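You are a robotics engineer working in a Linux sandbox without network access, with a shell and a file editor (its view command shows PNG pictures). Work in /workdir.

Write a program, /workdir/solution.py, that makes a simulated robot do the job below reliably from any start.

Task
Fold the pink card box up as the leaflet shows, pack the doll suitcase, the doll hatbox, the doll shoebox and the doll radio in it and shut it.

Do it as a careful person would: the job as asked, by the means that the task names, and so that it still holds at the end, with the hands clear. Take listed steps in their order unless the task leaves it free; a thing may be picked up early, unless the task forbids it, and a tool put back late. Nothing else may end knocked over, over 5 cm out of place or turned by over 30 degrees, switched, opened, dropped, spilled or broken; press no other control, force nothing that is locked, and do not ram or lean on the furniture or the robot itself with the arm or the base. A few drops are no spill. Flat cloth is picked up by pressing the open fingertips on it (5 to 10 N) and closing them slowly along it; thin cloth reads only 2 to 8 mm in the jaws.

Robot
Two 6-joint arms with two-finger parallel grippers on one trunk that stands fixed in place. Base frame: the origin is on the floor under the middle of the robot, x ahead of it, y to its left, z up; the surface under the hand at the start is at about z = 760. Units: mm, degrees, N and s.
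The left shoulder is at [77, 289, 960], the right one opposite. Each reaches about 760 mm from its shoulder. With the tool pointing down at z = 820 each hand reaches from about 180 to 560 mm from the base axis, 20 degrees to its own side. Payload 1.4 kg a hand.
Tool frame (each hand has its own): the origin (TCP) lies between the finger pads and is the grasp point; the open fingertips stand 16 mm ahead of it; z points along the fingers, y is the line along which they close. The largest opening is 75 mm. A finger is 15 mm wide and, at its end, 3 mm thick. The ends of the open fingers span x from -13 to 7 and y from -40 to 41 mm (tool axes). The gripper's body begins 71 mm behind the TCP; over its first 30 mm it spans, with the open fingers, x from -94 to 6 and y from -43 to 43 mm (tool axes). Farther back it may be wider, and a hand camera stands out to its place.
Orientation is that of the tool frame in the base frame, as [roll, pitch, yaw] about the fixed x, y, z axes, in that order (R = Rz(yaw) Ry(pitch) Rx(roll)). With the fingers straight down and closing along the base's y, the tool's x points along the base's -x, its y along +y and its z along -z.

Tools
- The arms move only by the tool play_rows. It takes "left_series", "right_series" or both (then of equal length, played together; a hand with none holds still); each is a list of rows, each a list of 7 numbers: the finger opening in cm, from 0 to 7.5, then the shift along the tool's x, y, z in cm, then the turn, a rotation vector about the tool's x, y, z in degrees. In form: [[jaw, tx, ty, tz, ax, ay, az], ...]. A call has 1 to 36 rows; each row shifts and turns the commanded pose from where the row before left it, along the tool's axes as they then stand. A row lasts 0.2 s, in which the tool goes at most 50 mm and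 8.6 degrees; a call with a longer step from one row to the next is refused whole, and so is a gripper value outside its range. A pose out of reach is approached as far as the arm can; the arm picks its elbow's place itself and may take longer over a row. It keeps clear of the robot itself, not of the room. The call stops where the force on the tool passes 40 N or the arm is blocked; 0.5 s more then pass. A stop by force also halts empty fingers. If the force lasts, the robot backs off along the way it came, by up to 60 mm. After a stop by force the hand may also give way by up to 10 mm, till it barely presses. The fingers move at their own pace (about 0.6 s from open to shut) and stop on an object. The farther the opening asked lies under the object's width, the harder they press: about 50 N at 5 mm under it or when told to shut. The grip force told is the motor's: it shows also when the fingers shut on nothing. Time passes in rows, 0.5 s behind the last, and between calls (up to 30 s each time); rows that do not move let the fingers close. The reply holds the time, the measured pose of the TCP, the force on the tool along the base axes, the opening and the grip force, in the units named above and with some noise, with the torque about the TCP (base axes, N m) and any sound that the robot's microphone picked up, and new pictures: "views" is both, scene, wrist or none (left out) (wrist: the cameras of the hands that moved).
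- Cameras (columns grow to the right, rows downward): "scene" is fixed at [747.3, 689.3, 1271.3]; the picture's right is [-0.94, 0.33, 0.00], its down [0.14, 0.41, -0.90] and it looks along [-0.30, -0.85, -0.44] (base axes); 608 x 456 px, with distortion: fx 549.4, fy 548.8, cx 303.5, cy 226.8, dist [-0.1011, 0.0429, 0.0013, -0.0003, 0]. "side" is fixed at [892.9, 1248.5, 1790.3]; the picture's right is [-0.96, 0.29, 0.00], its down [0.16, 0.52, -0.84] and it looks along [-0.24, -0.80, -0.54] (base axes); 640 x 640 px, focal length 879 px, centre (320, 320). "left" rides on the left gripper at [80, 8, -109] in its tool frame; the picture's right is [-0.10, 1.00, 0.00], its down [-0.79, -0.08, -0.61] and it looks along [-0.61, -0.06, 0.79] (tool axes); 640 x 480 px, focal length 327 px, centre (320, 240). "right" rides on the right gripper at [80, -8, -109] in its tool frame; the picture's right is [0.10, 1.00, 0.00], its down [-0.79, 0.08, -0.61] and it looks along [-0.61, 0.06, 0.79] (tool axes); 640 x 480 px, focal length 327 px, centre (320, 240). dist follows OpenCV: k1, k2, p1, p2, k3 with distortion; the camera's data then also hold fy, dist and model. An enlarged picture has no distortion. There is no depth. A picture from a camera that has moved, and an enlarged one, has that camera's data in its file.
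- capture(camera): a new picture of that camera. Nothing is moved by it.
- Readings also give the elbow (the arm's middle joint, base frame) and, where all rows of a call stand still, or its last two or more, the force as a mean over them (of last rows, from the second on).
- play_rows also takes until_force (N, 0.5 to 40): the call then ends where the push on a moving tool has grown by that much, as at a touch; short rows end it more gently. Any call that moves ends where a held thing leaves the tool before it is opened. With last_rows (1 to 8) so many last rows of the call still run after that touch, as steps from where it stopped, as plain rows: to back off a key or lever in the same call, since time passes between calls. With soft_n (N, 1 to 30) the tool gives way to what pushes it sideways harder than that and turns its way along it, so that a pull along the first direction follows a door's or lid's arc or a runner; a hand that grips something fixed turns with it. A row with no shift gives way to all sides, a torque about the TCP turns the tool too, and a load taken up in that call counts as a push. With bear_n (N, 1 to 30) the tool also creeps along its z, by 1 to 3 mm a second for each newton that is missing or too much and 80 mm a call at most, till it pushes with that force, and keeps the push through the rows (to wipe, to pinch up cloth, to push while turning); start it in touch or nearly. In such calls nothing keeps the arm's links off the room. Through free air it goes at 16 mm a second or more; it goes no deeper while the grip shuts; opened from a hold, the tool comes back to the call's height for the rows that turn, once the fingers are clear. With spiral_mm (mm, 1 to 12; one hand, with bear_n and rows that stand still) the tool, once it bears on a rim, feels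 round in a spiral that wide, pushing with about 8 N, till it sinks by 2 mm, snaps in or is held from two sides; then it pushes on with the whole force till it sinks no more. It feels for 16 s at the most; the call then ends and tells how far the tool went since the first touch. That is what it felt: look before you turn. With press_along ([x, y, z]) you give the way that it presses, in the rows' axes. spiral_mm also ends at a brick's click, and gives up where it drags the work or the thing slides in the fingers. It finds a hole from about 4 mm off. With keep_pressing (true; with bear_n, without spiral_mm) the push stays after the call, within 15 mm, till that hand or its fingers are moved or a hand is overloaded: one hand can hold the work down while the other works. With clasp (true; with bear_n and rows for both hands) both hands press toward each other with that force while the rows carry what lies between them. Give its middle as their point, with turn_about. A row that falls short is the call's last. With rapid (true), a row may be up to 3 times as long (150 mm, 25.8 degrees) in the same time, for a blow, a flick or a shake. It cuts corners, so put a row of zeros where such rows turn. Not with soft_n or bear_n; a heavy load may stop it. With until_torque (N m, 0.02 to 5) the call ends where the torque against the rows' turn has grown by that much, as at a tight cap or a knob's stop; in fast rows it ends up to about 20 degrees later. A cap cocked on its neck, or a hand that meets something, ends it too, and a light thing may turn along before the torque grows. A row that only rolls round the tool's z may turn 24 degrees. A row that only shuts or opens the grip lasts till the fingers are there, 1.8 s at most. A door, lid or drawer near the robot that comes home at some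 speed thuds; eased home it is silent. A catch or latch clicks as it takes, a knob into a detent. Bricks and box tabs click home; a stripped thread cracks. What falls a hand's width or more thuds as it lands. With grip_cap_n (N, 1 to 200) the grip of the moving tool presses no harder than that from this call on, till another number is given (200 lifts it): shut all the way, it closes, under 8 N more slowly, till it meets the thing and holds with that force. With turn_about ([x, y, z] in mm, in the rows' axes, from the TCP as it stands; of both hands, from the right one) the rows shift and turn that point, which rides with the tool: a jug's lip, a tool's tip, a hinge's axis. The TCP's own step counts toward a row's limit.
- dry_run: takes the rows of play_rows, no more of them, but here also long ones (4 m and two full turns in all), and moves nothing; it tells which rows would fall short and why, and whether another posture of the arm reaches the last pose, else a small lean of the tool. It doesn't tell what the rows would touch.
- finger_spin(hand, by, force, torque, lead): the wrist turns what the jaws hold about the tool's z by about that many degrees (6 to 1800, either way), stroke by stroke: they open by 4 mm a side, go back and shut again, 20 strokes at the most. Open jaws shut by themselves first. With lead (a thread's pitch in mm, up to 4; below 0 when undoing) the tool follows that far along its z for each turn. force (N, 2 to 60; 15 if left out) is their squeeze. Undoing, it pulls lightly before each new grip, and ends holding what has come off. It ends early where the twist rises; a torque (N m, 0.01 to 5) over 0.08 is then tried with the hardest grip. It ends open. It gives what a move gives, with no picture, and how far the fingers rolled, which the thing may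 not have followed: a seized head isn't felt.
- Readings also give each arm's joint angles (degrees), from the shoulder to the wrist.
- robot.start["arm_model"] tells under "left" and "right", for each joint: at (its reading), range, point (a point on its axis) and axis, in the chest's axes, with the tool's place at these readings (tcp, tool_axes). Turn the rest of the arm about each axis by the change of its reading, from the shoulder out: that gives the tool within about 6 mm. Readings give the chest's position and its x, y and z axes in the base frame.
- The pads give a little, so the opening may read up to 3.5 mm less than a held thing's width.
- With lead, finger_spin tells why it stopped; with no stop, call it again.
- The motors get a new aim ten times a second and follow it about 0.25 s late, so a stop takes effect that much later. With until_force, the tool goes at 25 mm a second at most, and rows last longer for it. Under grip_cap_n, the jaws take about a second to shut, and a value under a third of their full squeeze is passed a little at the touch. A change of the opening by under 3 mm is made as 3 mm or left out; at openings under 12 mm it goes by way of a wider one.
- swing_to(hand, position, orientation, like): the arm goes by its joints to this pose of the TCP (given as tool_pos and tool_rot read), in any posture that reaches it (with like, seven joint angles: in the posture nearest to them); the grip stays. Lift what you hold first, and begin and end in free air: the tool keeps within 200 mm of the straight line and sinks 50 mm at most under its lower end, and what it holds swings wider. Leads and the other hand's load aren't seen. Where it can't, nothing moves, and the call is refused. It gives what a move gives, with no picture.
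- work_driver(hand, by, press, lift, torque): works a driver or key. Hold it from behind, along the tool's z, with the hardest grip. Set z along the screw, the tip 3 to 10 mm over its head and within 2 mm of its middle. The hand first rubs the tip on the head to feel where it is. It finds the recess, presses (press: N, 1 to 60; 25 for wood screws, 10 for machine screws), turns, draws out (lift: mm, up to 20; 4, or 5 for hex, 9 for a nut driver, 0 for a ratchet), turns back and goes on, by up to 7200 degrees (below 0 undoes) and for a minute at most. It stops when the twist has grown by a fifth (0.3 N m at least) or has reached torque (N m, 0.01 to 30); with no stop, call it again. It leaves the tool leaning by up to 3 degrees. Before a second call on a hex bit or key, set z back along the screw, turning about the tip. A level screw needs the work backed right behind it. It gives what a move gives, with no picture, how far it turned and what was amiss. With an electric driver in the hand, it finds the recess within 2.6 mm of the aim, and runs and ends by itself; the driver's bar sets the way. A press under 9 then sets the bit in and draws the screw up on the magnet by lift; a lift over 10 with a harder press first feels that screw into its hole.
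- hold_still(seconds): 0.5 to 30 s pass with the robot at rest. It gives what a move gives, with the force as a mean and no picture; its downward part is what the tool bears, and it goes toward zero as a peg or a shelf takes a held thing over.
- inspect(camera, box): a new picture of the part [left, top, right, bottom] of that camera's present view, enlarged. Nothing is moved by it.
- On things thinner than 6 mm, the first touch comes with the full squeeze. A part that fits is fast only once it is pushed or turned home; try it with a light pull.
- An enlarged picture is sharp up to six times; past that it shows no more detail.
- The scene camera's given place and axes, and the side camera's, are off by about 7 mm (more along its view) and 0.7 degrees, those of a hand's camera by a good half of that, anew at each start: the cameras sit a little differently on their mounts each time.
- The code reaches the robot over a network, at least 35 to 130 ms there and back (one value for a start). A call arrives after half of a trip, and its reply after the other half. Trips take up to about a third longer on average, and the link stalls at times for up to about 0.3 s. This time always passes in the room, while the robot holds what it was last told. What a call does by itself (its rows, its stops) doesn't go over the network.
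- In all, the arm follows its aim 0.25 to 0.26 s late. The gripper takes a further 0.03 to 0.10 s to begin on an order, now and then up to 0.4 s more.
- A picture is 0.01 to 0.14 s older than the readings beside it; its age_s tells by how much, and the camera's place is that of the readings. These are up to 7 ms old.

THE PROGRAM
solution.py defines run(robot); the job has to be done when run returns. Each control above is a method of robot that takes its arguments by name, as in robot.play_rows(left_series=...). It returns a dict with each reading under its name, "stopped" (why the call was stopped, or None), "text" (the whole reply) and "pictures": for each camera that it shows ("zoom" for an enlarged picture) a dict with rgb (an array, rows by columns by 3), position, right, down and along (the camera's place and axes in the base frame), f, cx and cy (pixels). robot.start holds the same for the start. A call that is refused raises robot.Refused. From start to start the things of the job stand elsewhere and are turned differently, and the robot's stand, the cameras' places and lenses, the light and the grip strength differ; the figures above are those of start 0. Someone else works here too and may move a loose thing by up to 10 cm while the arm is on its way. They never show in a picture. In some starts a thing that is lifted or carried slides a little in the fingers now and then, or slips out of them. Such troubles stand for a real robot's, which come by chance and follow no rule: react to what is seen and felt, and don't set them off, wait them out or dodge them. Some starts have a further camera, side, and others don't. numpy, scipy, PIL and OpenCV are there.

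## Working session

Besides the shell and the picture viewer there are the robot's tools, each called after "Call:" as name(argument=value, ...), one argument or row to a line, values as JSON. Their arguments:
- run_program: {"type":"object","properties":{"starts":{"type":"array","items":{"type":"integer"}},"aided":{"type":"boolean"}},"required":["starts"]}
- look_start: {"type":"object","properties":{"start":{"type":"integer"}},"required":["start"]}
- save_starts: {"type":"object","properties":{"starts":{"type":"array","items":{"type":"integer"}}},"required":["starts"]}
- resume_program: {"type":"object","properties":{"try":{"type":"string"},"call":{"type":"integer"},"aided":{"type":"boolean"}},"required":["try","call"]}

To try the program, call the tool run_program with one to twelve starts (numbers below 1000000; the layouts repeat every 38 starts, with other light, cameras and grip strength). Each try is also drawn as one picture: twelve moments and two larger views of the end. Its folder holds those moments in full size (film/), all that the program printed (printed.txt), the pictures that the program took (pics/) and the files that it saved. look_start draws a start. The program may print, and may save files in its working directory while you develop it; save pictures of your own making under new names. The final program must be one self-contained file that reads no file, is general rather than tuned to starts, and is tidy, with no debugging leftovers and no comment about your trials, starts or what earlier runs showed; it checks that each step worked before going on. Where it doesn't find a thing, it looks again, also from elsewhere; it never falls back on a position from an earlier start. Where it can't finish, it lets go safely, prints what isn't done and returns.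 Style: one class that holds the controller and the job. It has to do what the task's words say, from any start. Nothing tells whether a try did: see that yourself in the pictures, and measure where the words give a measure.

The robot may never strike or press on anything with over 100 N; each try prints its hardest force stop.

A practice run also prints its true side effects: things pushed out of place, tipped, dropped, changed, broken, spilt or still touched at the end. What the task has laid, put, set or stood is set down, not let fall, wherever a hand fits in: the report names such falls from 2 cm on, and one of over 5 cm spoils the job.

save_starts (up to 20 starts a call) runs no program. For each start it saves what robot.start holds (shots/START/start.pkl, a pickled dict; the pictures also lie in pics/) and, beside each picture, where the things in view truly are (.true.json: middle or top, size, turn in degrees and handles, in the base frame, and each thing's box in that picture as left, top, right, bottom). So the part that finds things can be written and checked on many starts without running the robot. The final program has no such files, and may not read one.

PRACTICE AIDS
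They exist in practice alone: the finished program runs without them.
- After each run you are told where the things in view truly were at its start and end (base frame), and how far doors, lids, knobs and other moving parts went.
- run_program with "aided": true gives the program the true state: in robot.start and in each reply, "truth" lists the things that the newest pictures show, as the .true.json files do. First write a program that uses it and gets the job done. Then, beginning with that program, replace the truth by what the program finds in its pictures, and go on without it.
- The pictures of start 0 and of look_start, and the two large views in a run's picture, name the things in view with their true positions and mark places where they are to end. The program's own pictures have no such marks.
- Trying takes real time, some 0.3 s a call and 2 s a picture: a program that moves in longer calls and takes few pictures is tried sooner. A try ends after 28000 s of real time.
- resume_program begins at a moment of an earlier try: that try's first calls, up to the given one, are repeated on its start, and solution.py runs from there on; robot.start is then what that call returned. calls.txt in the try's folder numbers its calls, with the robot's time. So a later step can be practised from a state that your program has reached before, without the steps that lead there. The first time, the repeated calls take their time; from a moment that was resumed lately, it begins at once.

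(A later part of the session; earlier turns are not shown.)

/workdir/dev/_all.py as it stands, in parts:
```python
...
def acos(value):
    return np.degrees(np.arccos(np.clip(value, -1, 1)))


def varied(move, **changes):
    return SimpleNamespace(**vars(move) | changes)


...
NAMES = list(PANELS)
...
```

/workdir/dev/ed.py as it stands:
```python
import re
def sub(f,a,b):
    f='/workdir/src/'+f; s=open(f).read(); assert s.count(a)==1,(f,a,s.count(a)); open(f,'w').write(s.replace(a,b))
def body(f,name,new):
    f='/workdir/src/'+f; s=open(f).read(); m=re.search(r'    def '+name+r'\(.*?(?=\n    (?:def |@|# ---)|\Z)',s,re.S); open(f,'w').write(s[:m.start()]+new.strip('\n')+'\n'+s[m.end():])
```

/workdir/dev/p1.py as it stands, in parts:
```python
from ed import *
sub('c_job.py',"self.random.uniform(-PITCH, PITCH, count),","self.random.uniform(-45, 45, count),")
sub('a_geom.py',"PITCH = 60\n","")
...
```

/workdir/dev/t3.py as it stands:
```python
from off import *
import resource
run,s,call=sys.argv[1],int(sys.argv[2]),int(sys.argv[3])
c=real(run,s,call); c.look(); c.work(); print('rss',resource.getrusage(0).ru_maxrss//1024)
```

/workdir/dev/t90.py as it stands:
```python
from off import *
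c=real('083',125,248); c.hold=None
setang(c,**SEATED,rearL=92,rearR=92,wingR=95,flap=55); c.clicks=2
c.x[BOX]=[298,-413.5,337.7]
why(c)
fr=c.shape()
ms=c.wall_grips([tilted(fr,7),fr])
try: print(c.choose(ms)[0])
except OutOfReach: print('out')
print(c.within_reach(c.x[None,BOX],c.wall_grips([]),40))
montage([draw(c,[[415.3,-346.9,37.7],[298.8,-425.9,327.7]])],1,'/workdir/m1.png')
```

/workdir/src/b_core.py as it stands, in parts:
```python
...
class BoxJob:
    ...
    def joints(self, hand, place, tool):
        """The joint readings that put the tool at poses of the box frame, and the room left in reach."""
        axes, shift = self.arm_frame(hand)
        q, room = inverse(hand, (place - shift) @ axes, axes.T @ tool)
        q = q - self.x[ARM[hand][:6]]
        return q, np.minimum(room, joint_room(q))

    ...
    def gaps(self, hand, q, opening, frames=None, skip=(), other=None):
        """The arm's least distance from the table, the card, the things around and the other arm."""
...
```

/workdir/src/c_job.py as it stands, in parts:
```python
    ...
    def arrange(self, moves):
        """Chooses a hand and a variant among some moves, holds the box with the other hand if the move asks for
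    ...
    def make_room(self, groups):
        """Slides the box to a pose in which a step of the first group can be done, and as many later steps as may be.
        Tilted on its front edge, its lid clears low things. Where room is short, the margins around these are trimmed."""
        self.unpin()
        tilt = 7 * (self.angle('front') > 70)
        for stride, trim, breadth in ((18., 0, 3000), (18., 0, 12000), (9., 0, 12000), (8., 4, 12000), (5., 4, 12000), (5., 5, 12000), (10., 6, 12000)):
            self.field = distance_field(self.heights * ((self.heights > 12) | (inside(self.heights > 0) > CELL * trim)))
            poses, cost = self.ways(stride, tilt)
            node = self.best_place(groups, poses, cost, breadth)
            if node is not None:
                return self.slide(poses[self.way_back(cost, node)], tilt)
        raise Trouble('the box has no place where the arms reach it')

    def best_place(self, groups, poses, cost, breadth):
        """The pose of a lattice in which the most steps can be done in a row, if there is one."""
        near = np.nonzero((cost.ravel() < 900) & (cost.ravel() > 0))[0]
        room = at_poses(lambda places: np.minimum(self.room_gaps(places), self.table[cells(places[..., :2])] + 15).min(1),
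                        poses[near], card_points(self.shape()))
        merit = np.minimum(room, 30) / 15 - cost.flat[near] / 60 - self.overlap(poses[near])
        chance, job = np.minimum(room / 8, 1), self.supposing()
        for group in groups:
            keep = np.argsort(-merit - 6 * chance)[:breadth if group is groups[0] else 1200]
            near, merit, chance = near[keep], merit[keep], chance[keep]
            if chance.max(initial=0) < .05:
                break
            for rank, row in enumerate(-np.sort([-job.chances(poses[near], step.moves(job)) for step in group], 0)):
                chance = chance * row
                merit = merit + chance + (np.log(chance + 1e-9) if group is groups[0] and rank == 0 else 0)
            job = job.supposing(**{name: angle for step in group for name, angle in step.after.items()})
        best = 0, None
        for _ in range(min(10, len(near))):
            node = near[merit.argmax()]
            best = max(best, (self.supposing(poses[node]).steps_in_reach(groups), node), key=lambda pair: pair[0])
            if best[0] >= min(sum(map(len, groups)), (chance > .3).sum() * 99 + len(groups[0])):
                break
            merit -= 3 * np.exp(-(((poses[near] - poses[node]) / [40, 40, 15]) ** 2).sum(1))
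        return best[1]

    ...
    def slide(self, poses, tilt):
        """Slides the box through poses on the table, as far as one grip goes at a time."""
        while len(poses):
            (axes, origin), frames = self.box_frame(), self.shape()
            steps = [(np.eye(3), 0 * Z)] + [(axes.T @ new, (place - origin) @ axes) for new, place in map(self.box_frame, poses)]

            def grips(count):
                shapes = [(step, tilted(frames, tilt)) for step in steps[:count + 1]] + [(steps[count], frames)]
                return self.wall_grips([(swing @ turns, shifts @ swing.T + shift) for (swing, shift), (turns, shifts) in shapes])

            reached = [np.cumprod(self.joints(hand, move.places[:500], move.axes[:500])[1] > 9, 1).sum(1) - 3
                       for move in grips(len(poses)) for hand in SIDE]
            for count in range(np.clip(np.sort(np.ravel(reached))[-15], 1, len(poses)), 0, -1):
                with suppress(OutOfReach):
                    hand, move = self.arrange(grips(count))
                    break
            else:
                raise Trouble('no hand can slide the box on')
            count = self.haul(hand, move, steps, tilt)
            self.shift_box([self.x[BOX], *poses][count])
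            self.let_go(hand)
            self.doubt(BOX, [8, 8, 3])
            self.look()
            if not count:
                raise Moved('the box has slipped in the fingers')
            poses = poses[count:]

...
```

View /workdir/m1.png

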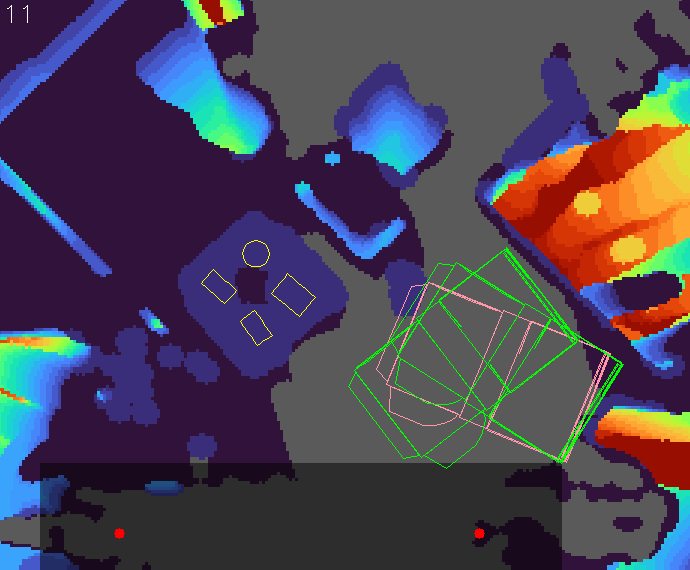

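```bash
cd /workdir/dev; cat >> t90.py <<'E'
for m in ms[:2]:
    m.axes=np.broadcast_to(m.axes,m.places.shape+(3,))
    q,room=c.joints('right',m.places,m.axes); ok=np.nonzero(room.min(1)>5)[0][:600]
    G={}
    for k,(jaw,shape) in enumerate(zip(m.jaws,m.shapes)):
        for n,v in c.gaps('right',q[ok,k],jaw,shape,skip=('arm',*m.skip)).items(): G[n,k]=v
    keys=list(G); A=np.array([G[k] for k in keys]); best=np.argsort(-A.min(0))[:8]
    for b in best: print(m.places[ok[b],1].round(), round(acos(-m.axes[ok[b],1,2,2])), round(m.axes[ok[b],1,1,2],2), [(keys[i],round(A[i,b],1)) for i in np.argsort(A[:,b])[:3]])
E
python t90.py 2>&1 | sed 's/np.float64//g' | cut -c1-200 | tail -16; grep -n "def card_gaps" -A16 ../src/b_core.py
```

```text
[-96.  41.  35.] 4 0.07 [(('rearL', 2), (0.2)), (('rearL', 3), (0.2)), (('rearL', 1), (0.7))]
[-96.  32.  35.] 4 -0.06 [(('rearL', 2), (0.0)), (('rearL', 3), (0.0)), (('rearL', 1), (0.3))]
[-96.  35.  35.] 5 0.08 [(('rearL', 1), (-0.1)), (('rearL', 3), (0.4)), (('rearL', 2), (0.4))]
[-96.  32.  35.] 5 -0.08 [(('rearL', 1), (-0.4)), (('rearL', 3), (0.2)), (('rearL', 2), (0.2))]
[-96.  41.  35.] 1 -0.01 [(('rearL', 1), (-0.5)), (('rearL', 3), (0.1)), (('rearL', 2), (0.1))]
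[-96.  31.  35.] 3 -0.05 [(('rearL', 2), (-0.7)), (('rearL', 3), (-0.7)), (('rearL', 1), (-0.1))]
[-96.  33.  35.] 5 -0.09 [(('rearL', 1), (-0.8)), (('rearL', 3), (-0.2)), (('rearL', 2), (-0.2))]
[-96.  41.  35.] 8 0.13 [(('rearL', 2), (-1.2)), (('rearL', 3), (-1.2)), (('rearL', 1), (-0.6))]
[96. 39. 35.] 26 -0.44 [(('rearR', 2), (-1.9)), (('rearR', 3), (-1.9)), (('rearR', 1), (-1.9))]
[96. 46. 35.] 23 -0.39 [(('rearR', 1), (-2.2)), (('rearR', 2), (-2.1)), (('rearR', 3), (-2.1))]
[96.  8. 35.] 30 -0.51 [(('rearR', 2), (-2.4)), (('rearR', 3), (-2.4)), (('rearR', 1), (-1.8))]
[96. 14. 35.] 36 -0.59 [(('rearR', 2), (-2.5)), (('rearR', 3), (-2.5)), (('rearR', 1), (-1.9))]
[96.  2. 35.] 35 -0.57 [(('rearR', 2), (-2.6)), (('rearR', 3), (-2.6)), (('rearR', 1), (-2.0))]
[96. 21. 35.] 25 -0.42 [(('rearR', 2), (-2.6)), (('rearR', 3), (-2.6)), (('rearR', 1), (-2.1))]
[96. 10. 35.] 31 -0.52 [(('rearR', 1), (-2.6)), (('rearR', 2), (-2.0)), (('rearR', 3), (-2.0))]
[96.  2. 35.] 33 -0.55 [(('rearR', 2), (-2.6)), (('rearR', 3), (-2.6)), (('rearR', 1), (-2.1))]
424:    def card_gaps(self, centres, radii, frames, skip):
425-        """The least distance of balls from the table and from each panel."""
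426-        gaps = {'table': (centres[..., 2] - radii).min(-1)}
427-        columns, radii = np.moveaxis(centres, -1, 0).astype(np.float32, 'C'), np.float32(radii)
428-        for k, name in enumerate(NAMES):
429-            if name not in skip:
430-                corners = PANELS[name][3] @ frames[0][k][:, :2].T + frames[1][k]
431-                middle, half = np.float32([(corners.max(0) + corners.min(0)) / 2, np.ptp(corners, axis=0) / 2 + 3])
432-                beyond = reduce(np.maximum, [abs(columns[i] - middle[i]) - half[i] for i in range(3)]) - radii
433-                near = beyond < 20
434-                beyond[near] = panel_gap(frames, name, centres[near]) - np.broadcast_to(radii, near.shape)[near]
435-                gaps[name] = beyond.min(-1)
436-        return gaps
437-
438-    def item_gap(self, name, points):
439-        """About how far points of the base frame are from an item."""
440-        pose, size = self.items[name], np.array(ITEMS[name][0])
```

```bash
cd /workdir/dev; python - <<'E'
from ed import *
sub('c_job.py','''            for count in range(np.clip(np.sort(np.ravel(reached))[-15], 1, len(poses)), 0, -1):
                with suppress(OutOfReach):
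                    hand, move = self.arrange(grips(count))
                    break
''','''            for touch, count in product(((), (*NAMES, 'room')), range(np.clip(np.sort(np.ravel(reached))[-15], 1, len(poses)), 0, -1)):
                with suppress(OutOfReach):
                    hand, move = self.arrange([varied(move, touch=touch) for move in grips(min(count, 3) if touch else count)])
                    break
''')
sub('c_job.py','''        """Slides the box through poses on the table, as far as one grip goes at a time."""''','''        """Slides the box through poses on the table, as far as one grip goes at a time. In a tight corner the hand may use up its margins."""''')
sub('c_job.py','''self.best_place(groups, poses, cost, breadth)''','''self.best_place(groups, poses, cost, stride, breadth)''')
sub('c_job.py','''def best_place(self, groups, poses, cost, breadth):''','''def best_place(self, groups, poses, cost, stride, breadth):''')
sub('c_job.py','''        for _ in range(min(10, len(near))):
''','''        for count in range(min(round(200 / stride), len(near))):
''')
sub('c_job.py','''            if best[0] >= min(sum(map(len, groups)), (chance > .3).sum() * 99 + len(groups[0])):
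                break
            merit -= 3 * np.exp(-(((poses[near] - poses[node]) / [40, 40, 15]) ** 2).sum(1))
''','''            if best[0] >= (1 if count > 8 else sum(map(len, groups)) if (chance > .3).any() else len(groups[0])):
                break
            merit -= 3 * np.exp(-(((poses[near] - poses[node]) / stride / [2.2, 2.2, .8]) ** 2).sum(1))
''')
E
(timeout 570 python t3.py 083 125 248 > /tmp/a.txt 2>&1 &  timeout 570 python t3.py 081 87 242 > /tmp/b.txt 2>&1; wait); cut -c1-150 /tmp/a.txt; echo; cut -c1-150 /tmp/b.txt
```

```text
  slide from [ 259.5 -172.   199.3] to [ 334.1 -181.   554.9] tilt 0 in 14 real 92
  sideR ajar ok left t=66 real 93
  slide from [ 334.1 -181.   554.9] to [ 329.5 -174.   559.3] tilt 0 in 1 real 113
  sideR ok right t=129 real 114
  rearL ok right t=160 real 116
  rearR ok right t=196 real 117
  earL ok left t=229 real 120
  slide from [ 329.5 -174.   559.3] to [ 321.7 -189.4  909.3] tilt 0 in 1 real 131
  earR ok right t=278 real 133
  front ajar ok right t=311 real 135
  front wall ok left t=354 real 137
  wingR ajar ok left t=391 real 138
  slide from [ 321.7 -189.4  909.3] to [ 303.2 -137.5  914.3] tilt 7 in 6 real 165
  wingR ok right t=458 real 168
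  slide from [ 303.2 -137.5  914.3] to [ 423.9 -358.8 1114.3] tilt 7 in 21 real 189
  flap ajar ok right t=545 real 193
  flap ok left t=575 real 194
  wingL ajar ok left t=619 real 198
  wingL ok right t=655 real 199
  slide from [ 423.9 -358.8 1114.3] to [ 304.1 -190.2 1254.3] tilt 7 in 22 real 211
  back wall ok right t=746 real 214
  carried suitcase right t=788 real 215
  carried hatbox right t=820 real 216
  carried shoebox right t=856 real 217
  carried radio left t=896 real 218
  slide from [ 304.1 -190.2 1254.3] to [ 302.3 -153.3 1444.3] tilt 7 in 25 real 223
  lid ok left t=1008 real 233
  lid ok left t=1019 real 233
the box is folded, packed and shut
rss 292

  slide from [ 261.5 -171.6  199.8] to [ 308.8 -175.   208.7] tilt 0 in 7 real 28
  slide from [ 308.8 -175.   208.7] to [ 331.5 -175.6  555.9] tilt 0 in 8 real 116
  sideR ajar ok left t=83 real 121
  slide from [ 331.5 -175.6  555.9] to [ 327.  -176.8  560.3] tilt 0 in 1 real 140
  sideR ok right t=141 real 141
  rearL ok right t=175 real 143
  rearR ok right t=206 real 145
  earL ok left t=241 real 147
  slide from [ 327.  -176.8  560.3] to [ 304.1 -191.9  890.3] tilt 0 in 3 real 160
  earR ok left t=296 real 163
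  slide from [ 304.1 -191.9  890.3] to [ 301.1 -174.1  910.3] tilt 0 in 2 real 169
  front ajar ok right t=359 real 172
  front wall ok left t=396 real 174
  wingR ajar ok left t=441 real 176
  slide from [ 301.1 -174.1  910.3] to [ 309.1 -102.1  910.3] tilt 7 in 9 real 226
  wingR ok right t=505 real 227
  slide from [ 309.1 -102.1  910.3] to [ 327.4 -373.1 1080.3] tilt 7 in 17 real 238
  wingL ajar ok right t=572 real 240
  flap ajar ok right t=605 real 242
  flap ok left t=639 real 245
  slide from [ 327.4 -373.1 1080.3] to [ 443.2 -356.  1120.3] tilt 7 in 4 real 251
  wingL ok right t=699 real 253
  slide from [ 443.2 -356.  1120.3] to [ 304.2 -193.5 1260.3] tilt 7 in 23 real 263
  back wall ok right t=789 real 266
  carried suitcase right t=828 real 266
  carried hatbox right t=857 real 267
  carried shoebox right t=893 real 268
  carried radio right t=927 real 269
  slide from [ 304.2 -193.5 1260.3] to [ 305.2 -157.2 1440.3] tilt 7 in 24 real 272
  lid ok left t=1041 real 283
  lid ok left t=1050 real 283
the box is folded, packed and shut
rss 252
```

```bash
cd /workdir/runs; for s in 60 65 67 68 69 70 71 72 74 75 125; do echo "$s: $(grep 'look ' 083_start$s/log.txt | tail -1 | cut -c1-120) | $(grep -o ' lid=[0-9]*' 083_start$s/log.txt | tail -1) $(grep -o ' back=[0-9]*' 083_start$s/log.txt | tail -1) $(grep -o ' flap=[0-9]*' 083_start$s/log.txt | tail -1)"; done; grep -n "item radio" 083_start70/log.txt | cut -c1-150; grep -n "item " 083_start70/log.txt | tail -22 | cut -c1-150
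```

```text
60:    look 84 n4 q47  off [ 5.  -6.  -0.4] back:82/88 lid:96/95  |  lid=95  back=88  flap=84
65:    look 69 n6 q51 ['lid'] off [ 1.4  1.2 -0.1] back:87/88 lid:96/94 rearR:102/90  |  lid=94  back=88  flap=85
67:    look 64 n4 q51  off [-1.5  1.1  0.5] back:86/88 lid:94/94  |  lid=94  back=88  flap=86
68:    look 84 n4 q40  off [ 0.2 -0.5  0.6] back:87/88 lid:93/95 rearL:94/90  |  lid=95  back=88  flap=84
69:    look 68 n6 q46 ['lid'] off [ 1.2 -0.2 -0.3] back:87/88 lid:94/95  |  lid=95  back=88  flap=85
70:    look 64 n4 q41  off [0.5 0.4 0.2] back:88/88 lid:92/94  |  lid=94  back=88  flap=86
71:    look 74 n6 q48 ['lid'] off [-0.3 -0.6  0.1] back:87/88 lid:95/94  |  lid=94  back=88  flap=86
72:    look 86 n4 q42  off [ 1.5 -1.9  0.1] back:89/88 lid:91/95  |  lid=95  back=88  flap=85
74:    look 70 n4 q45  off [-3.6  1.8  0.3] back:91/88 lid:88/94  |  lid=94  back=88  flap=86
75:    look 77 n4 q43  off [ 2.6 -1.2  0.6] inner:99/95 back:86/87 lid:92/93 rearL:94/90  |  lid=92  back=87  flap=87
125:    look 89 n4 q39  off [-1.4  0.2  0.1] back:91/87 lid:88/92 sideR=90 |  lid=92  back=87  flap=88
497:   item radio True [601. 144.  42.   4.] off [-3.  3.] 1 z 772.0 tilt 0
499:   item radio True [601. 144.  42.   4.] off [-3.  3.] 1 z 772.0 tilt 0
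516:   item radio True [393.2   8.5 752.7   3.5] off [-0.8 -1.5] -1 z 778.0 tilt 90
413:   item suitcase True [633. 271.  39.   4.] off [5. 6.] -1 z 773.0 tilt 0
414:   item suitcase True [633. 271.  39.   4.] off [5. 6.] -1 z 773.0 tilt 0
416:   item suitcase True [634. 271.  38.   4.] off [6. 6.] -2 z 773.0 tilt 0
437:   item suitcase True [431.4 -40.8 669.2   3.5] off [ 1.4 -6.8] -2 z 772.0 tilt 0
441:   item hatbox True [555. 210.   0.   4.] off [-1.  2.] -35 z 773.0 tilt 0
443:   item hatbox True [555. 210.   0.   4.] off [-1.  2.] -35 z 773.0 tilt 0
462:   item hatbox True [322.9 -47.9 810.1   3.5] off [-4.1  3.1] -36 z 772.0 tilt 0
466:   item shoebox True [681. 192.  28.   4.] off [ 2. -2.] 0 z 773.0 tilt 0
468:   item shoebox True [680. 194.  28.   4.] off [1. 0.] 0 z 773.0 tilt 0
493:   item shoebox True [353.4 -90.5 729.7   3.5] off [-3.6  1.5] 0 z 772.0 tilt 0
497:   item radio True [601. 144.  42.   4.] off [-3.  3.] 1 z 772.0 tilt 0
499:   item radio True [601. 144.  42.   4.] off [-3.  3.] 1 z 772.0 tilt 0
516:   item radio True [393.2   8.5 752.7   3.5] off [-0.8 -1.5] -1 z 778.0 tilt 90
```

```bash
cd /workdir/src; sed -n 218,252p c_job.py; sed -n 332,422p b_core.py; sed -n 600,620p b_core.py
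```

```text
        start, hinge = self.stay(hand), self.point(hand, tip) - length * out
        for goal in range(12, 80, 9):
            ahead, along, normal = about(np.cross(out, Z), np.array([goal, angle + 4, angle + 94])) @ out
            self.follow(hand, start + length * (ahead - out), forces=TORQUE / length * min(angle / 14 + .5, 1) * normal - force * along, tip=tip, step=2)
            spoke = self.point(hand, tip) - hinge
            angle = atan2(spoke[2], spoke @ out)
            if angle > 34 or spoke @ along < length - 12:
                break
        self.follow(hand, [self.stay(hand) + 6 * Z, move.places[0] + 20 * Z + 4 * out], move.axes[1], tip=tip, step=6)

    def squash(self, hand, move):
        """Presses a panel that leans inward as far down as it goes, by force and not by way."""
        tip, axes = move.tips[-1], move.axes[-1]
        for share in (.3, .5, .75, 1, 1, 1):
            spoke = self.point(hand, tip) - PANELS[move.name][1]
            angle = 90 + atan2(-spoke @ move.out, spoke[2])
            spot = self.point(hand, tip) + (move.length - 14 - np.hypot(spoke @ move.out, spoke[2])) * (cos(angle) * move.out + sin(angle) * Z)
            slant = min(angle + 20, 170)
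            self.follow(hand, spot - axes @ tip, axes, forces=max(share * move.squash, 8) * (cos(slant) * Z - sin(slant) * move.out), tip=tip)
            if angle > 168:
                break

    def fold_flat(self, moves, _):
        """Pushes a panel that is ajar up and over, and lets it come back."""
        hand, move = self.arrange(moves)
        force, tip = TORQUE / move.length, move.tips[6]
        self.follow(hand, move.places[1] - [0 * Z, Z], move.axes[1], forces=[0 * Z, -Z], tip=tip, step=6)
        inward = force * np.interp(move.angles, [15, 45, 80, 135], [2.1, 1.8, 1.1, 1])
        upward = force * np.interp(move.angles, [0, 15, 40, 90, 135], [0, .45, .4, 0, -1.3])
        forces, rest = np.outer(upward, Z) - np.outer(inward, move.out), self.angle(move.name)
        if rest > 30:
            forces *= np.clip((move.angles - rest) / (.6 * rest + 30), .1, 1)[:, None]
        if move.squash:
            self.follow(hand, move.places[2:11], jaws=move.jaws[2:11], forces=forces[:9], tip=tip, step=3)
            with suppress(Stopped):

        misses = miss(points)
        slope = np.stack([miss(points + .01 * e) - misses for e in (X, Y, Z)], 1) / .01
        by_camera = -np.c_[slope, np.radians(np.cross(points - eye, slope))]
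        name = picture['name']
        free = np.r_[BOX, ARM[name], PLAY] if name in SIDE else np.r_[BOX, FIXED[name]]
        J = np.zeros((len(k), len(x)))
        for i in free:
            moved_axes, moved_eye = self.camera(picture, x + .01 * (np.arange(len(x)) == i))
            change = moved_axes @ axes.T
            J[:, i] = by_camera @ np.r_[moved_eye - eye, np.degrees(change[[2, 0, 1], [1, 2, 0]])] / .01
        for j, (_, point, axis, *_) in enumerate(PANELS.values()):
            swing = np.cross(turns[j] @ axis, points - turns[j] @ point - shifts[j])
            J[:, CREASES[j]] = np.radians((slope * swing).sum(1)) * CARRIED[k, j]
        return misses, J

    def fit(self, picture, x, reaches, mask):
        """Fits the estimate to a picture, beginning at x. Gives a score, the estimate, its information and the marks."""
        known = np.linalg.inv(self.P)
        for reach in reaches:
            marks = self.edge_marks(picture, x, reach, mask)
            if marks is None or len(marks['panel']) < 8:
                return -np.inf, x, known, None
            misses, J = self.edge_misses(picture, x, marks)
            for scale in np.maximum(.6, reach / np.array([3, 5, 7, 9])):
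                weight = .25 / (1 + (misses / scale) ** 2) ** 2 / scale ** 2
                information = known + J.T * weight @ J
                step = -np.linalg.solve(information, J.T @ (weight * misses) + known @ (x - self.x))
                x, misses = x + step, misses + J @ step
        marks['misses'] = misses
        return np.exp(-misses ** 2).sum() - (x - self.x) @ known @ (x - self.x), x, information, marks

    def guesses(self, picture, mask, count):
        """Those of many draws from the estimate's spread that put the card's edges nearest to a picture's."""
        turns, shifts = frames = self.shape()
        flat, _, _, across, seen = edge_pixels(picture, *self.camera(picture, self.x), frames, EDGES, mask == 0)
        k, edges = EDGES[seen, 0].astype(int), card_edges(picture['image'], 6) * (mask == 0)
        points = apply(turns[k], flat[seen]) + shifts[k]
        draws = self.random.multivariate_normal(self.x, 1.5 * self.P, 400)
        axes, eyes = map(np.array, zip(*(self.camera(picture, x) for x in draws)))
        scores = edge_strength(edges, project(picture, (points - eyes[:, None]) @ axes), across[seen]).sum(1)
        return list(draws[np.argsort(-scores)[:count]])

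    def study(self, picture, guesses=0):
        """Takes a picture's edges into the estimate if enough of them fit, and tells how many did."""
        self.forget(PLAY, PLAY_SPREAD)
        self.x[PLAY] = 0
        mask = self.arm_mask(picture, self.x)
        starts = [self.x] + (self.guesses(picture, mask, guesses) if guesses else [])
        reaches = (16, 10, 6, 3, 3) if guesses else (10, 6, 3, 3)
        score, x, information, marks = max((self.fit(picture, x, reaches, mask) for x in starts), key=lambda fit: fit[0])
        if marks is None or score < (.52 if guesses else .35) * len(marks['sought']):
            return 0
        self.shift_box(x[BOX])
        self.x, self.P = x, np.linalg.inv(information)
        return score

    def study_fingers(self, hand, pictures):
        """The open fingertips, which stay dark in all of a hand's own pictures, tell where its camera sits."""
        pictures = [picture for picture in pictures if picture['name'] == hand]
        bright = np.sort([picture['rgb'].max(2) for picture in pictures], 0)[-2]
        for side in (1, -1):
            def pixel(x):
                axes, place = self.mount(hand, x)
                return project(pictures[0], ([7, side * (pictures[0]['openings'][hand] / 2 + 1.3), 13.2] - place) @ axes)

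            tip = fingertip(bright, pixel(0 * self.x) + [0, 4])
            if tip is not None:
                self.measure(lambda x: pixel(x) - tip, ARM[hand][6:12], .5)

    def measure(self, miss, free, spread):
        """Takes a measurement into the estimate, unless it is too unlikely."""
        misses = np.atleast_1d(miss(self.x))
        J = np.zeros((len(misses), len(self.x)))
        for i in free:
            J[:, i] = (miss(self.x + .01 * (np.arange(len(self.x)) == i)) - misses) / .01
        expected = J @ self.P @ J.T + spread ** 2 * np.eye(len(misses))
        if misses @ np.linalg.solve(expected, misses) > 12 + 2 * len(misses):
            return False
        gain = self.P @ J.T @ np.linalg.inv(expected)
        self.x, self.P = self.x - gain @ misses, self.P - gain @ expected @ gain.T
        return True

    def forget(self, which, spread):
        self.P[which], self.P[:, which] = 0, 0
        self.P[which, which] = np.square(spread)

    def doubt(self, which, spread):
        self.P[which, which] += np.square(spread)

    # ------------------------------------------------------------ keeping clear
        self.play(hand, goals, np.where(np.arange(len(goals)) < np.argmax(clear >= min(clear.max(), 10)), self.jaw[hand], jaw))
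        if shift_by(hand, goals[-1], self.reading(hand) - goals[-1]) > 9:
            self.aim_anew(hand)

    def aim_anew(self, hand):
        """Sends a hand to its goal by its pose, since rows that fall a little short leave its aim off unnoticed."""
        place, axes = forward(hand, self.goal[hand])
        self.trace('RESYNC', hand, self.reading(hand) - self.goal[hand], self.reply[OTHER[hand] + '_contact_force'])
        with suppress(self.robot.Refused):
            self.reply = self.robot.swing_to(hand=hand, position=place.tolist(), like=np.insert(self.goal[hand], 2, 0).tolist(),
                                             orientation=Rotation.from_matrix(axes).as_euler('xyz', degrees=True).tolist())
            self.aim[hand] = place, axes
            self.trace('RESYNC', self.reply['stopped'], self.reading(hand) - self.goal[hand], self.reply[OTHER[hand] + '_contact_force'])
            self.heed_stop()

    def push(self, hand, q, force, tip=(0, 0, 15)):
        """What to add to joint readings so that a point of the tool pushes with a force (box frame)."""
        place, axes = forward(hand, q)
        lever = jacobian(hand, q, (place + axes @ np.array(tip, float))[..., None, :])
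        return np.degrees(apply(lever, np.asarray(force, float) @ self.arm_frame(hand)[0]) / STIFFNESS)
```

```bash
cd /workdir/runs; sed -n 494,517p 083_start70/log.txt | cut -c1-170; cd ../src; sed -n 1,27p a_geom.py; grep -n "trace" b_core.py c_job.py | cut -c1-140
```

```text
ADVANCE call 1026 ['radio']
      STEP radio
   chose left q [ 41.3  38.5  99.4  18.   83.  -14.9] lean 23 at [-34.7 -32.8  23.9] hold None 0s
   item radio True [601. 144.  42.   4.] off [-3.  3.] 1 z 772.0 tilt 0
1033 l carry tip [-282.4  -71.6   75.8] err [-1.1 -1.6 -2.1] F [ 2.8 -1.8 -0.2] w 75.0  t=1378/1837
   item radio True [601. 144.  42.   4.] off [-3.  3.] 1 z 772.0 tilt 0
1036 l carry tip [-284.   -70.1   78.8] err [-2.7 -0.1  1. ] F [-1.3  0.6 -0.7] w 75.0  t=1379/1838
1038 l lead tip [-285.7  -65.3   32.5] err [-2.4 -3.4 -0.9] F [ 1.5 -1.6  0.9] w 75.0  t=1383/1840
      miss [2.4 3.4 0.9]
1040 l lead tip [-284.4  -59.9   35. ] err [-3.  -0.7  0.9] F [ 1.4 -2.5  0. ] w 75.0  t=1384/1841
      miss [ 1.1 -2.  -1.6]
1042 l lead tip [-284.5  -58.6    9.9] err [-2.9 -2.5  0.6] F [ 3.4 -3.   0.9] w 75.0  t=1386/1843
      miss [ 0.1  1.4 -0.1]
1045 l carry tip [-286.1  -71.    78.1] err [-4.8 -0.9  0.3] F [-4.6  5.  -0.3] w 51.5  t=1392/1849
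   look 55 n4 q45  off [-0.4 -0.9 -0.7] 
1055 l set_down tip [-38.5 -28.6  75.3] err [-3.4 -1.7 -2.8] F [ 0.1 -1.2 -0.5] w 51.5  t=1404/1868
1057 l lead tip [-38.3 -29.   74.5] err [-3.2 -1.6 -2.8] F [ 0.5 -0.1 -0.6] w 51.5  t=1405/1869
      miss [3.2 1.6 2.8]
1059 l lead tip [-36.1 -27.1  78.5] err [-3.6 -0.9 -1.1] F [ 0.6 -0.6 -1.2] w 51.5  t=1406/1870
      miss [ 1.  -0.4 -1.1]
1061 l set_down tip [-37.5 -19.1  23.2] err [-5.7  6.9 13.1] F [ 0.5 -0.8  7.1] w 51.5  t=1409/1874
1064 l set_down tip [-35.8 -28.5  74.7] err [-4.  -2.5 -3.4] F [-0.  -0.4 -2.3] w 63.6  t=1413/1877
   item radio True [393.2   8.5 752.7   3.5] off [-0.8 -1.5] -1 z 778.0 tilt 90
ADVANCE call 1065 ['lid']
"""Folds the pink card box, packs the four doll things in it and shuts it.

Lengths are in mm, angles in degrees. The box frame has its origin on the table under the middle of the
box's bottom, x to the box's right, y toward its lid and z up.
"""
import re
from contextlib import suppress
from copy import copy
from functools import lru_cache, reduce
from itertools import permutations, product
from types import SimpleNamespace

import cv2
import numpy as np
from scipy import ndimage
from scipy.spatial.transform import Rotation

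TABLE = 760.0
X, Y, Z = np.eye(3)


def turn(vector):
    """Rotation matrices of rotation vectors."""
    vector = np.asarray(vector, float)
    return Rotation.from_rotvec(vector.reshape(-1, 3), degrees=True).as_matrix().reshape(vector.shape + (3,))


b_core.py:205:        self.trace('settle', [(round(a), j.x[BOX], ''.join(n[0] for n in names)) for a, j, names in trials])
b_core.py:607:        self.trace('RESYNC', hand, self.reading(hand) - self.goal[hand], self.reply[OTHER[hand] + '_contact_force'])
b_core.py:612:            self.trace('RESYNC', self.reply['stopped'], self.reading(hand) - self.goal[hand], self.reply[OTHER[hand] + '_conta
b_core.py:704:            self.trace('calibrated', hand, round(self.study(self.shoot(hand), 2)))
c_job.py:268:                self.trace('miss', miss)
c_job.py:382:            self.trace('share', share)
c_job.py:439:            self.trace('pinch', self.clamp(hand, 0))
c_job.py:541:        self.trace('stand', round(atan2(-y, z)), self.point(hand, move.heel), self.point(hand, move.toe))
c_job.py:981:            self.trace('likeness', tilt, round(likeness(before, view.image, view.free & (view.card > 0)), 2))
c_job.py:1031:                self.trace('STEP', step.name)
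```

```bash
cd /workdir/src && ls -la && cat mk.sh && cat e19.py && wc -l a_geom.py b_core.py c_job.py d_dev.py; cat ../dev/st.sh; ls ../runs | tail -20
```

```text
total 296
drwxr-xr-x 2 agent agent  4096 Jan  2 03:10 .
drwxr-xr-x 8 agent agent  4096 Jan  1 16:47 ..
-rw-r--r-- 1 agent agent 29287 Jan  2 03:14 a_geom.py
-rw-r--r-- 1 agent agent 53448 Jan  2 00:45 b_core.py
-rw-r--r-- 1 agent agent 70262 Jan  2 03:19 c_job.py
-rw-r--r-- 1 agent agent  7394 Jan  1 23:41 d_dev.py
-rw-r--r-- 1 agent agent   753 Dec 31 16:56 e1.py
-rw-r--r-- 1 agent agent   424 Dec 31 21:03 e10.py
-rw-r--r-- 1 agent agent   205 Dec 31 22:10 e11.py
-rw-r--r-- 1 agent agent   672 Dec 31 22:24 e12.py
-rw-r--r-- 1 agent agent   280 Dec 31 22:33 e13.py
-rw-r--r-- 1 agent agent  1790 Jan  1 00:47 e14.py
-rw-r--r-- 1 agent agent  1309 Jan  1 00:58 e15.py
-rw-r--r-- 1 agent agent   637 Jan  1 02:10 e16.py
-rw-r--r-- 1 agent agent   213 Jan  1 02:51 e17.py
-rw-r--r-- 1 agent agent   641 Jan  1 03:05 e18.py
-rw-r--r-- 1 agent agent    38 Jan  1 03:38 e19.py
-rw-r--r-- 1 agent agent  2062 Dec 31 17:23 e2.py
-rw-r--r-- 1 agent agent  1452 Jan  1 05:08 e20.py
-rw-r--r-- 1 agent agent   539 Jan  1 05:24 e21.py
-rw-r--r-- 1 agent agent    90 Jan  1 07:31 e22.py
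-rw-r--r-- 1 agent agent  1547 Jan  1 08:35 e23.py
-rw-r--r-- 1 agent agent   823 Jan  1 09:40 e24.py
-rw-r--r-- 1 agent agent  2689 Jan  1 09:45 e25.py
-rw-r--r-- 1 agent agent  2136 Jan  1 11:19 e26.py
-rw-r--r-- 1 agent agent  1413 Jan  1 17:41 e27.py
-rw-r--r-- 1 agent agent   264 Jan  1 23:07 e28.py
-rw-r--r-- 1 agent agent  1322 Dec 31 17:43 e3.py
-rw-r--r-- 1 agent agent  1359 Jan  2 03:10 e30.py
-rw-r--r-- 1 agent agent  1888 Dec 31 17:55 e4.py
-rw-r--r-- 1 agent agent   811 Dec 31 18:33 e5.py
-rw-r--r-- 1 agent agent  1258 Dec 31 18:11 e6.py
-rw-r--r-- 1 agent agent   481 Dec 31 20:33 e7.py
-rw-r--r-- 1 agent agent   652 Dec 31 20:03 e8.py
-rw-r--r-- 1 agent agent   188 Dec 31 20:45 e9.py
-rwxr-xr-x 1 agent agent   199 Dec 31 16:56 mk.sh
#!/bin/bash
cd /workdir/src; cat a_geom.py b_core.py $( [ -f c_job.py ] && echo c_job.py ) d_dev.py "$@" > /workdir/solution.py; python -c "import ast;ast.parse(open('/workdir/solution.py').read())"


def run(robot):
    Dev(robot).go()
   597 a_geom.py
   884 b_core.py
  1085 c_job.py
   134 d_dev.py
  2700 total
#!/bin/bash
# steps really taken, with sim time
for d in /workdir/runs/$1_start*; do echo -n "${d##*start}: "; awk '/STEP/{n=$2 substr($3,1,1); new=1} /slide from/{printf "SL%s ", $NF; new=0} /chose/&&new{printf "%s ", n; new=0} /item /&&new{printf "%s ", substr(n,1,4); new=0} /TROUBLE/{printf "!%s_%s_%s ", $3,$4,$5} match($0,/t=[0-9]+/){t=substr($0,RSTART+2,RLENGTH-2)+0; if(int(t/400)>k){k=int(t/400); printf "[%d] ", t}}' $d/log.txt | tr ' ' '\n' | uniq -c | awk '{printf "%s%s ", $2, ($1>1? "*" $1 : "")}'; echo; done
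081_start62
081_start64
081_start87
082_start59
083_start125
083_start60
083_start65
083_start67
083_start68
083_start69
083_start70
083_start71
083_start72
083_start74
083_start75
084_start71
085_start71
086_start71
087_start71
088_start71
```

```bash
cd /workdir/src && ./mk.sh e19.py && grep -n "trace" a_geom.py b_core.py c_job.py | cut -c1-200
```

```text
b_core.py:205:        self.trace('settle', [(round(a), j.x[BOX], ''.join(n[0] for n in names)) for a, j, names in trials])
b_core.py:607:        self.trace('RESYNC', hand, self.reading(hand) - self.goal[hand], self.reply[OTHER[hand] + '_contact_force'])
b_core.py:612:            self.trace('RESYNC', self.reply['stopped'], self.reading(hand) - self.goal[hand], self.reply[OTHER[hand] + '_contact_force'])
b_core.py:704:            self.trace('calibrated', hand, round(self.study(self.shoot(hand), 2)))
c_job.py:268:                self.trace('miss', miss)
c_job.py:382:            self.trace('share', share)
c_job.py:439:            self.trace('pinch', self.clamp(hand, 0))
c_job.py:541:        self.trace('stand', round(atan2(-y, z)), self.point(hand, move.heel), self.point(hand, move.toe))
c_job.py:981:            self.trace('likeness', tilt, round(likeness(before, view.image, view.free & (view.card > 0)), 2))
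c_job.py:1031:                self.trace('STEP', step.name)
```

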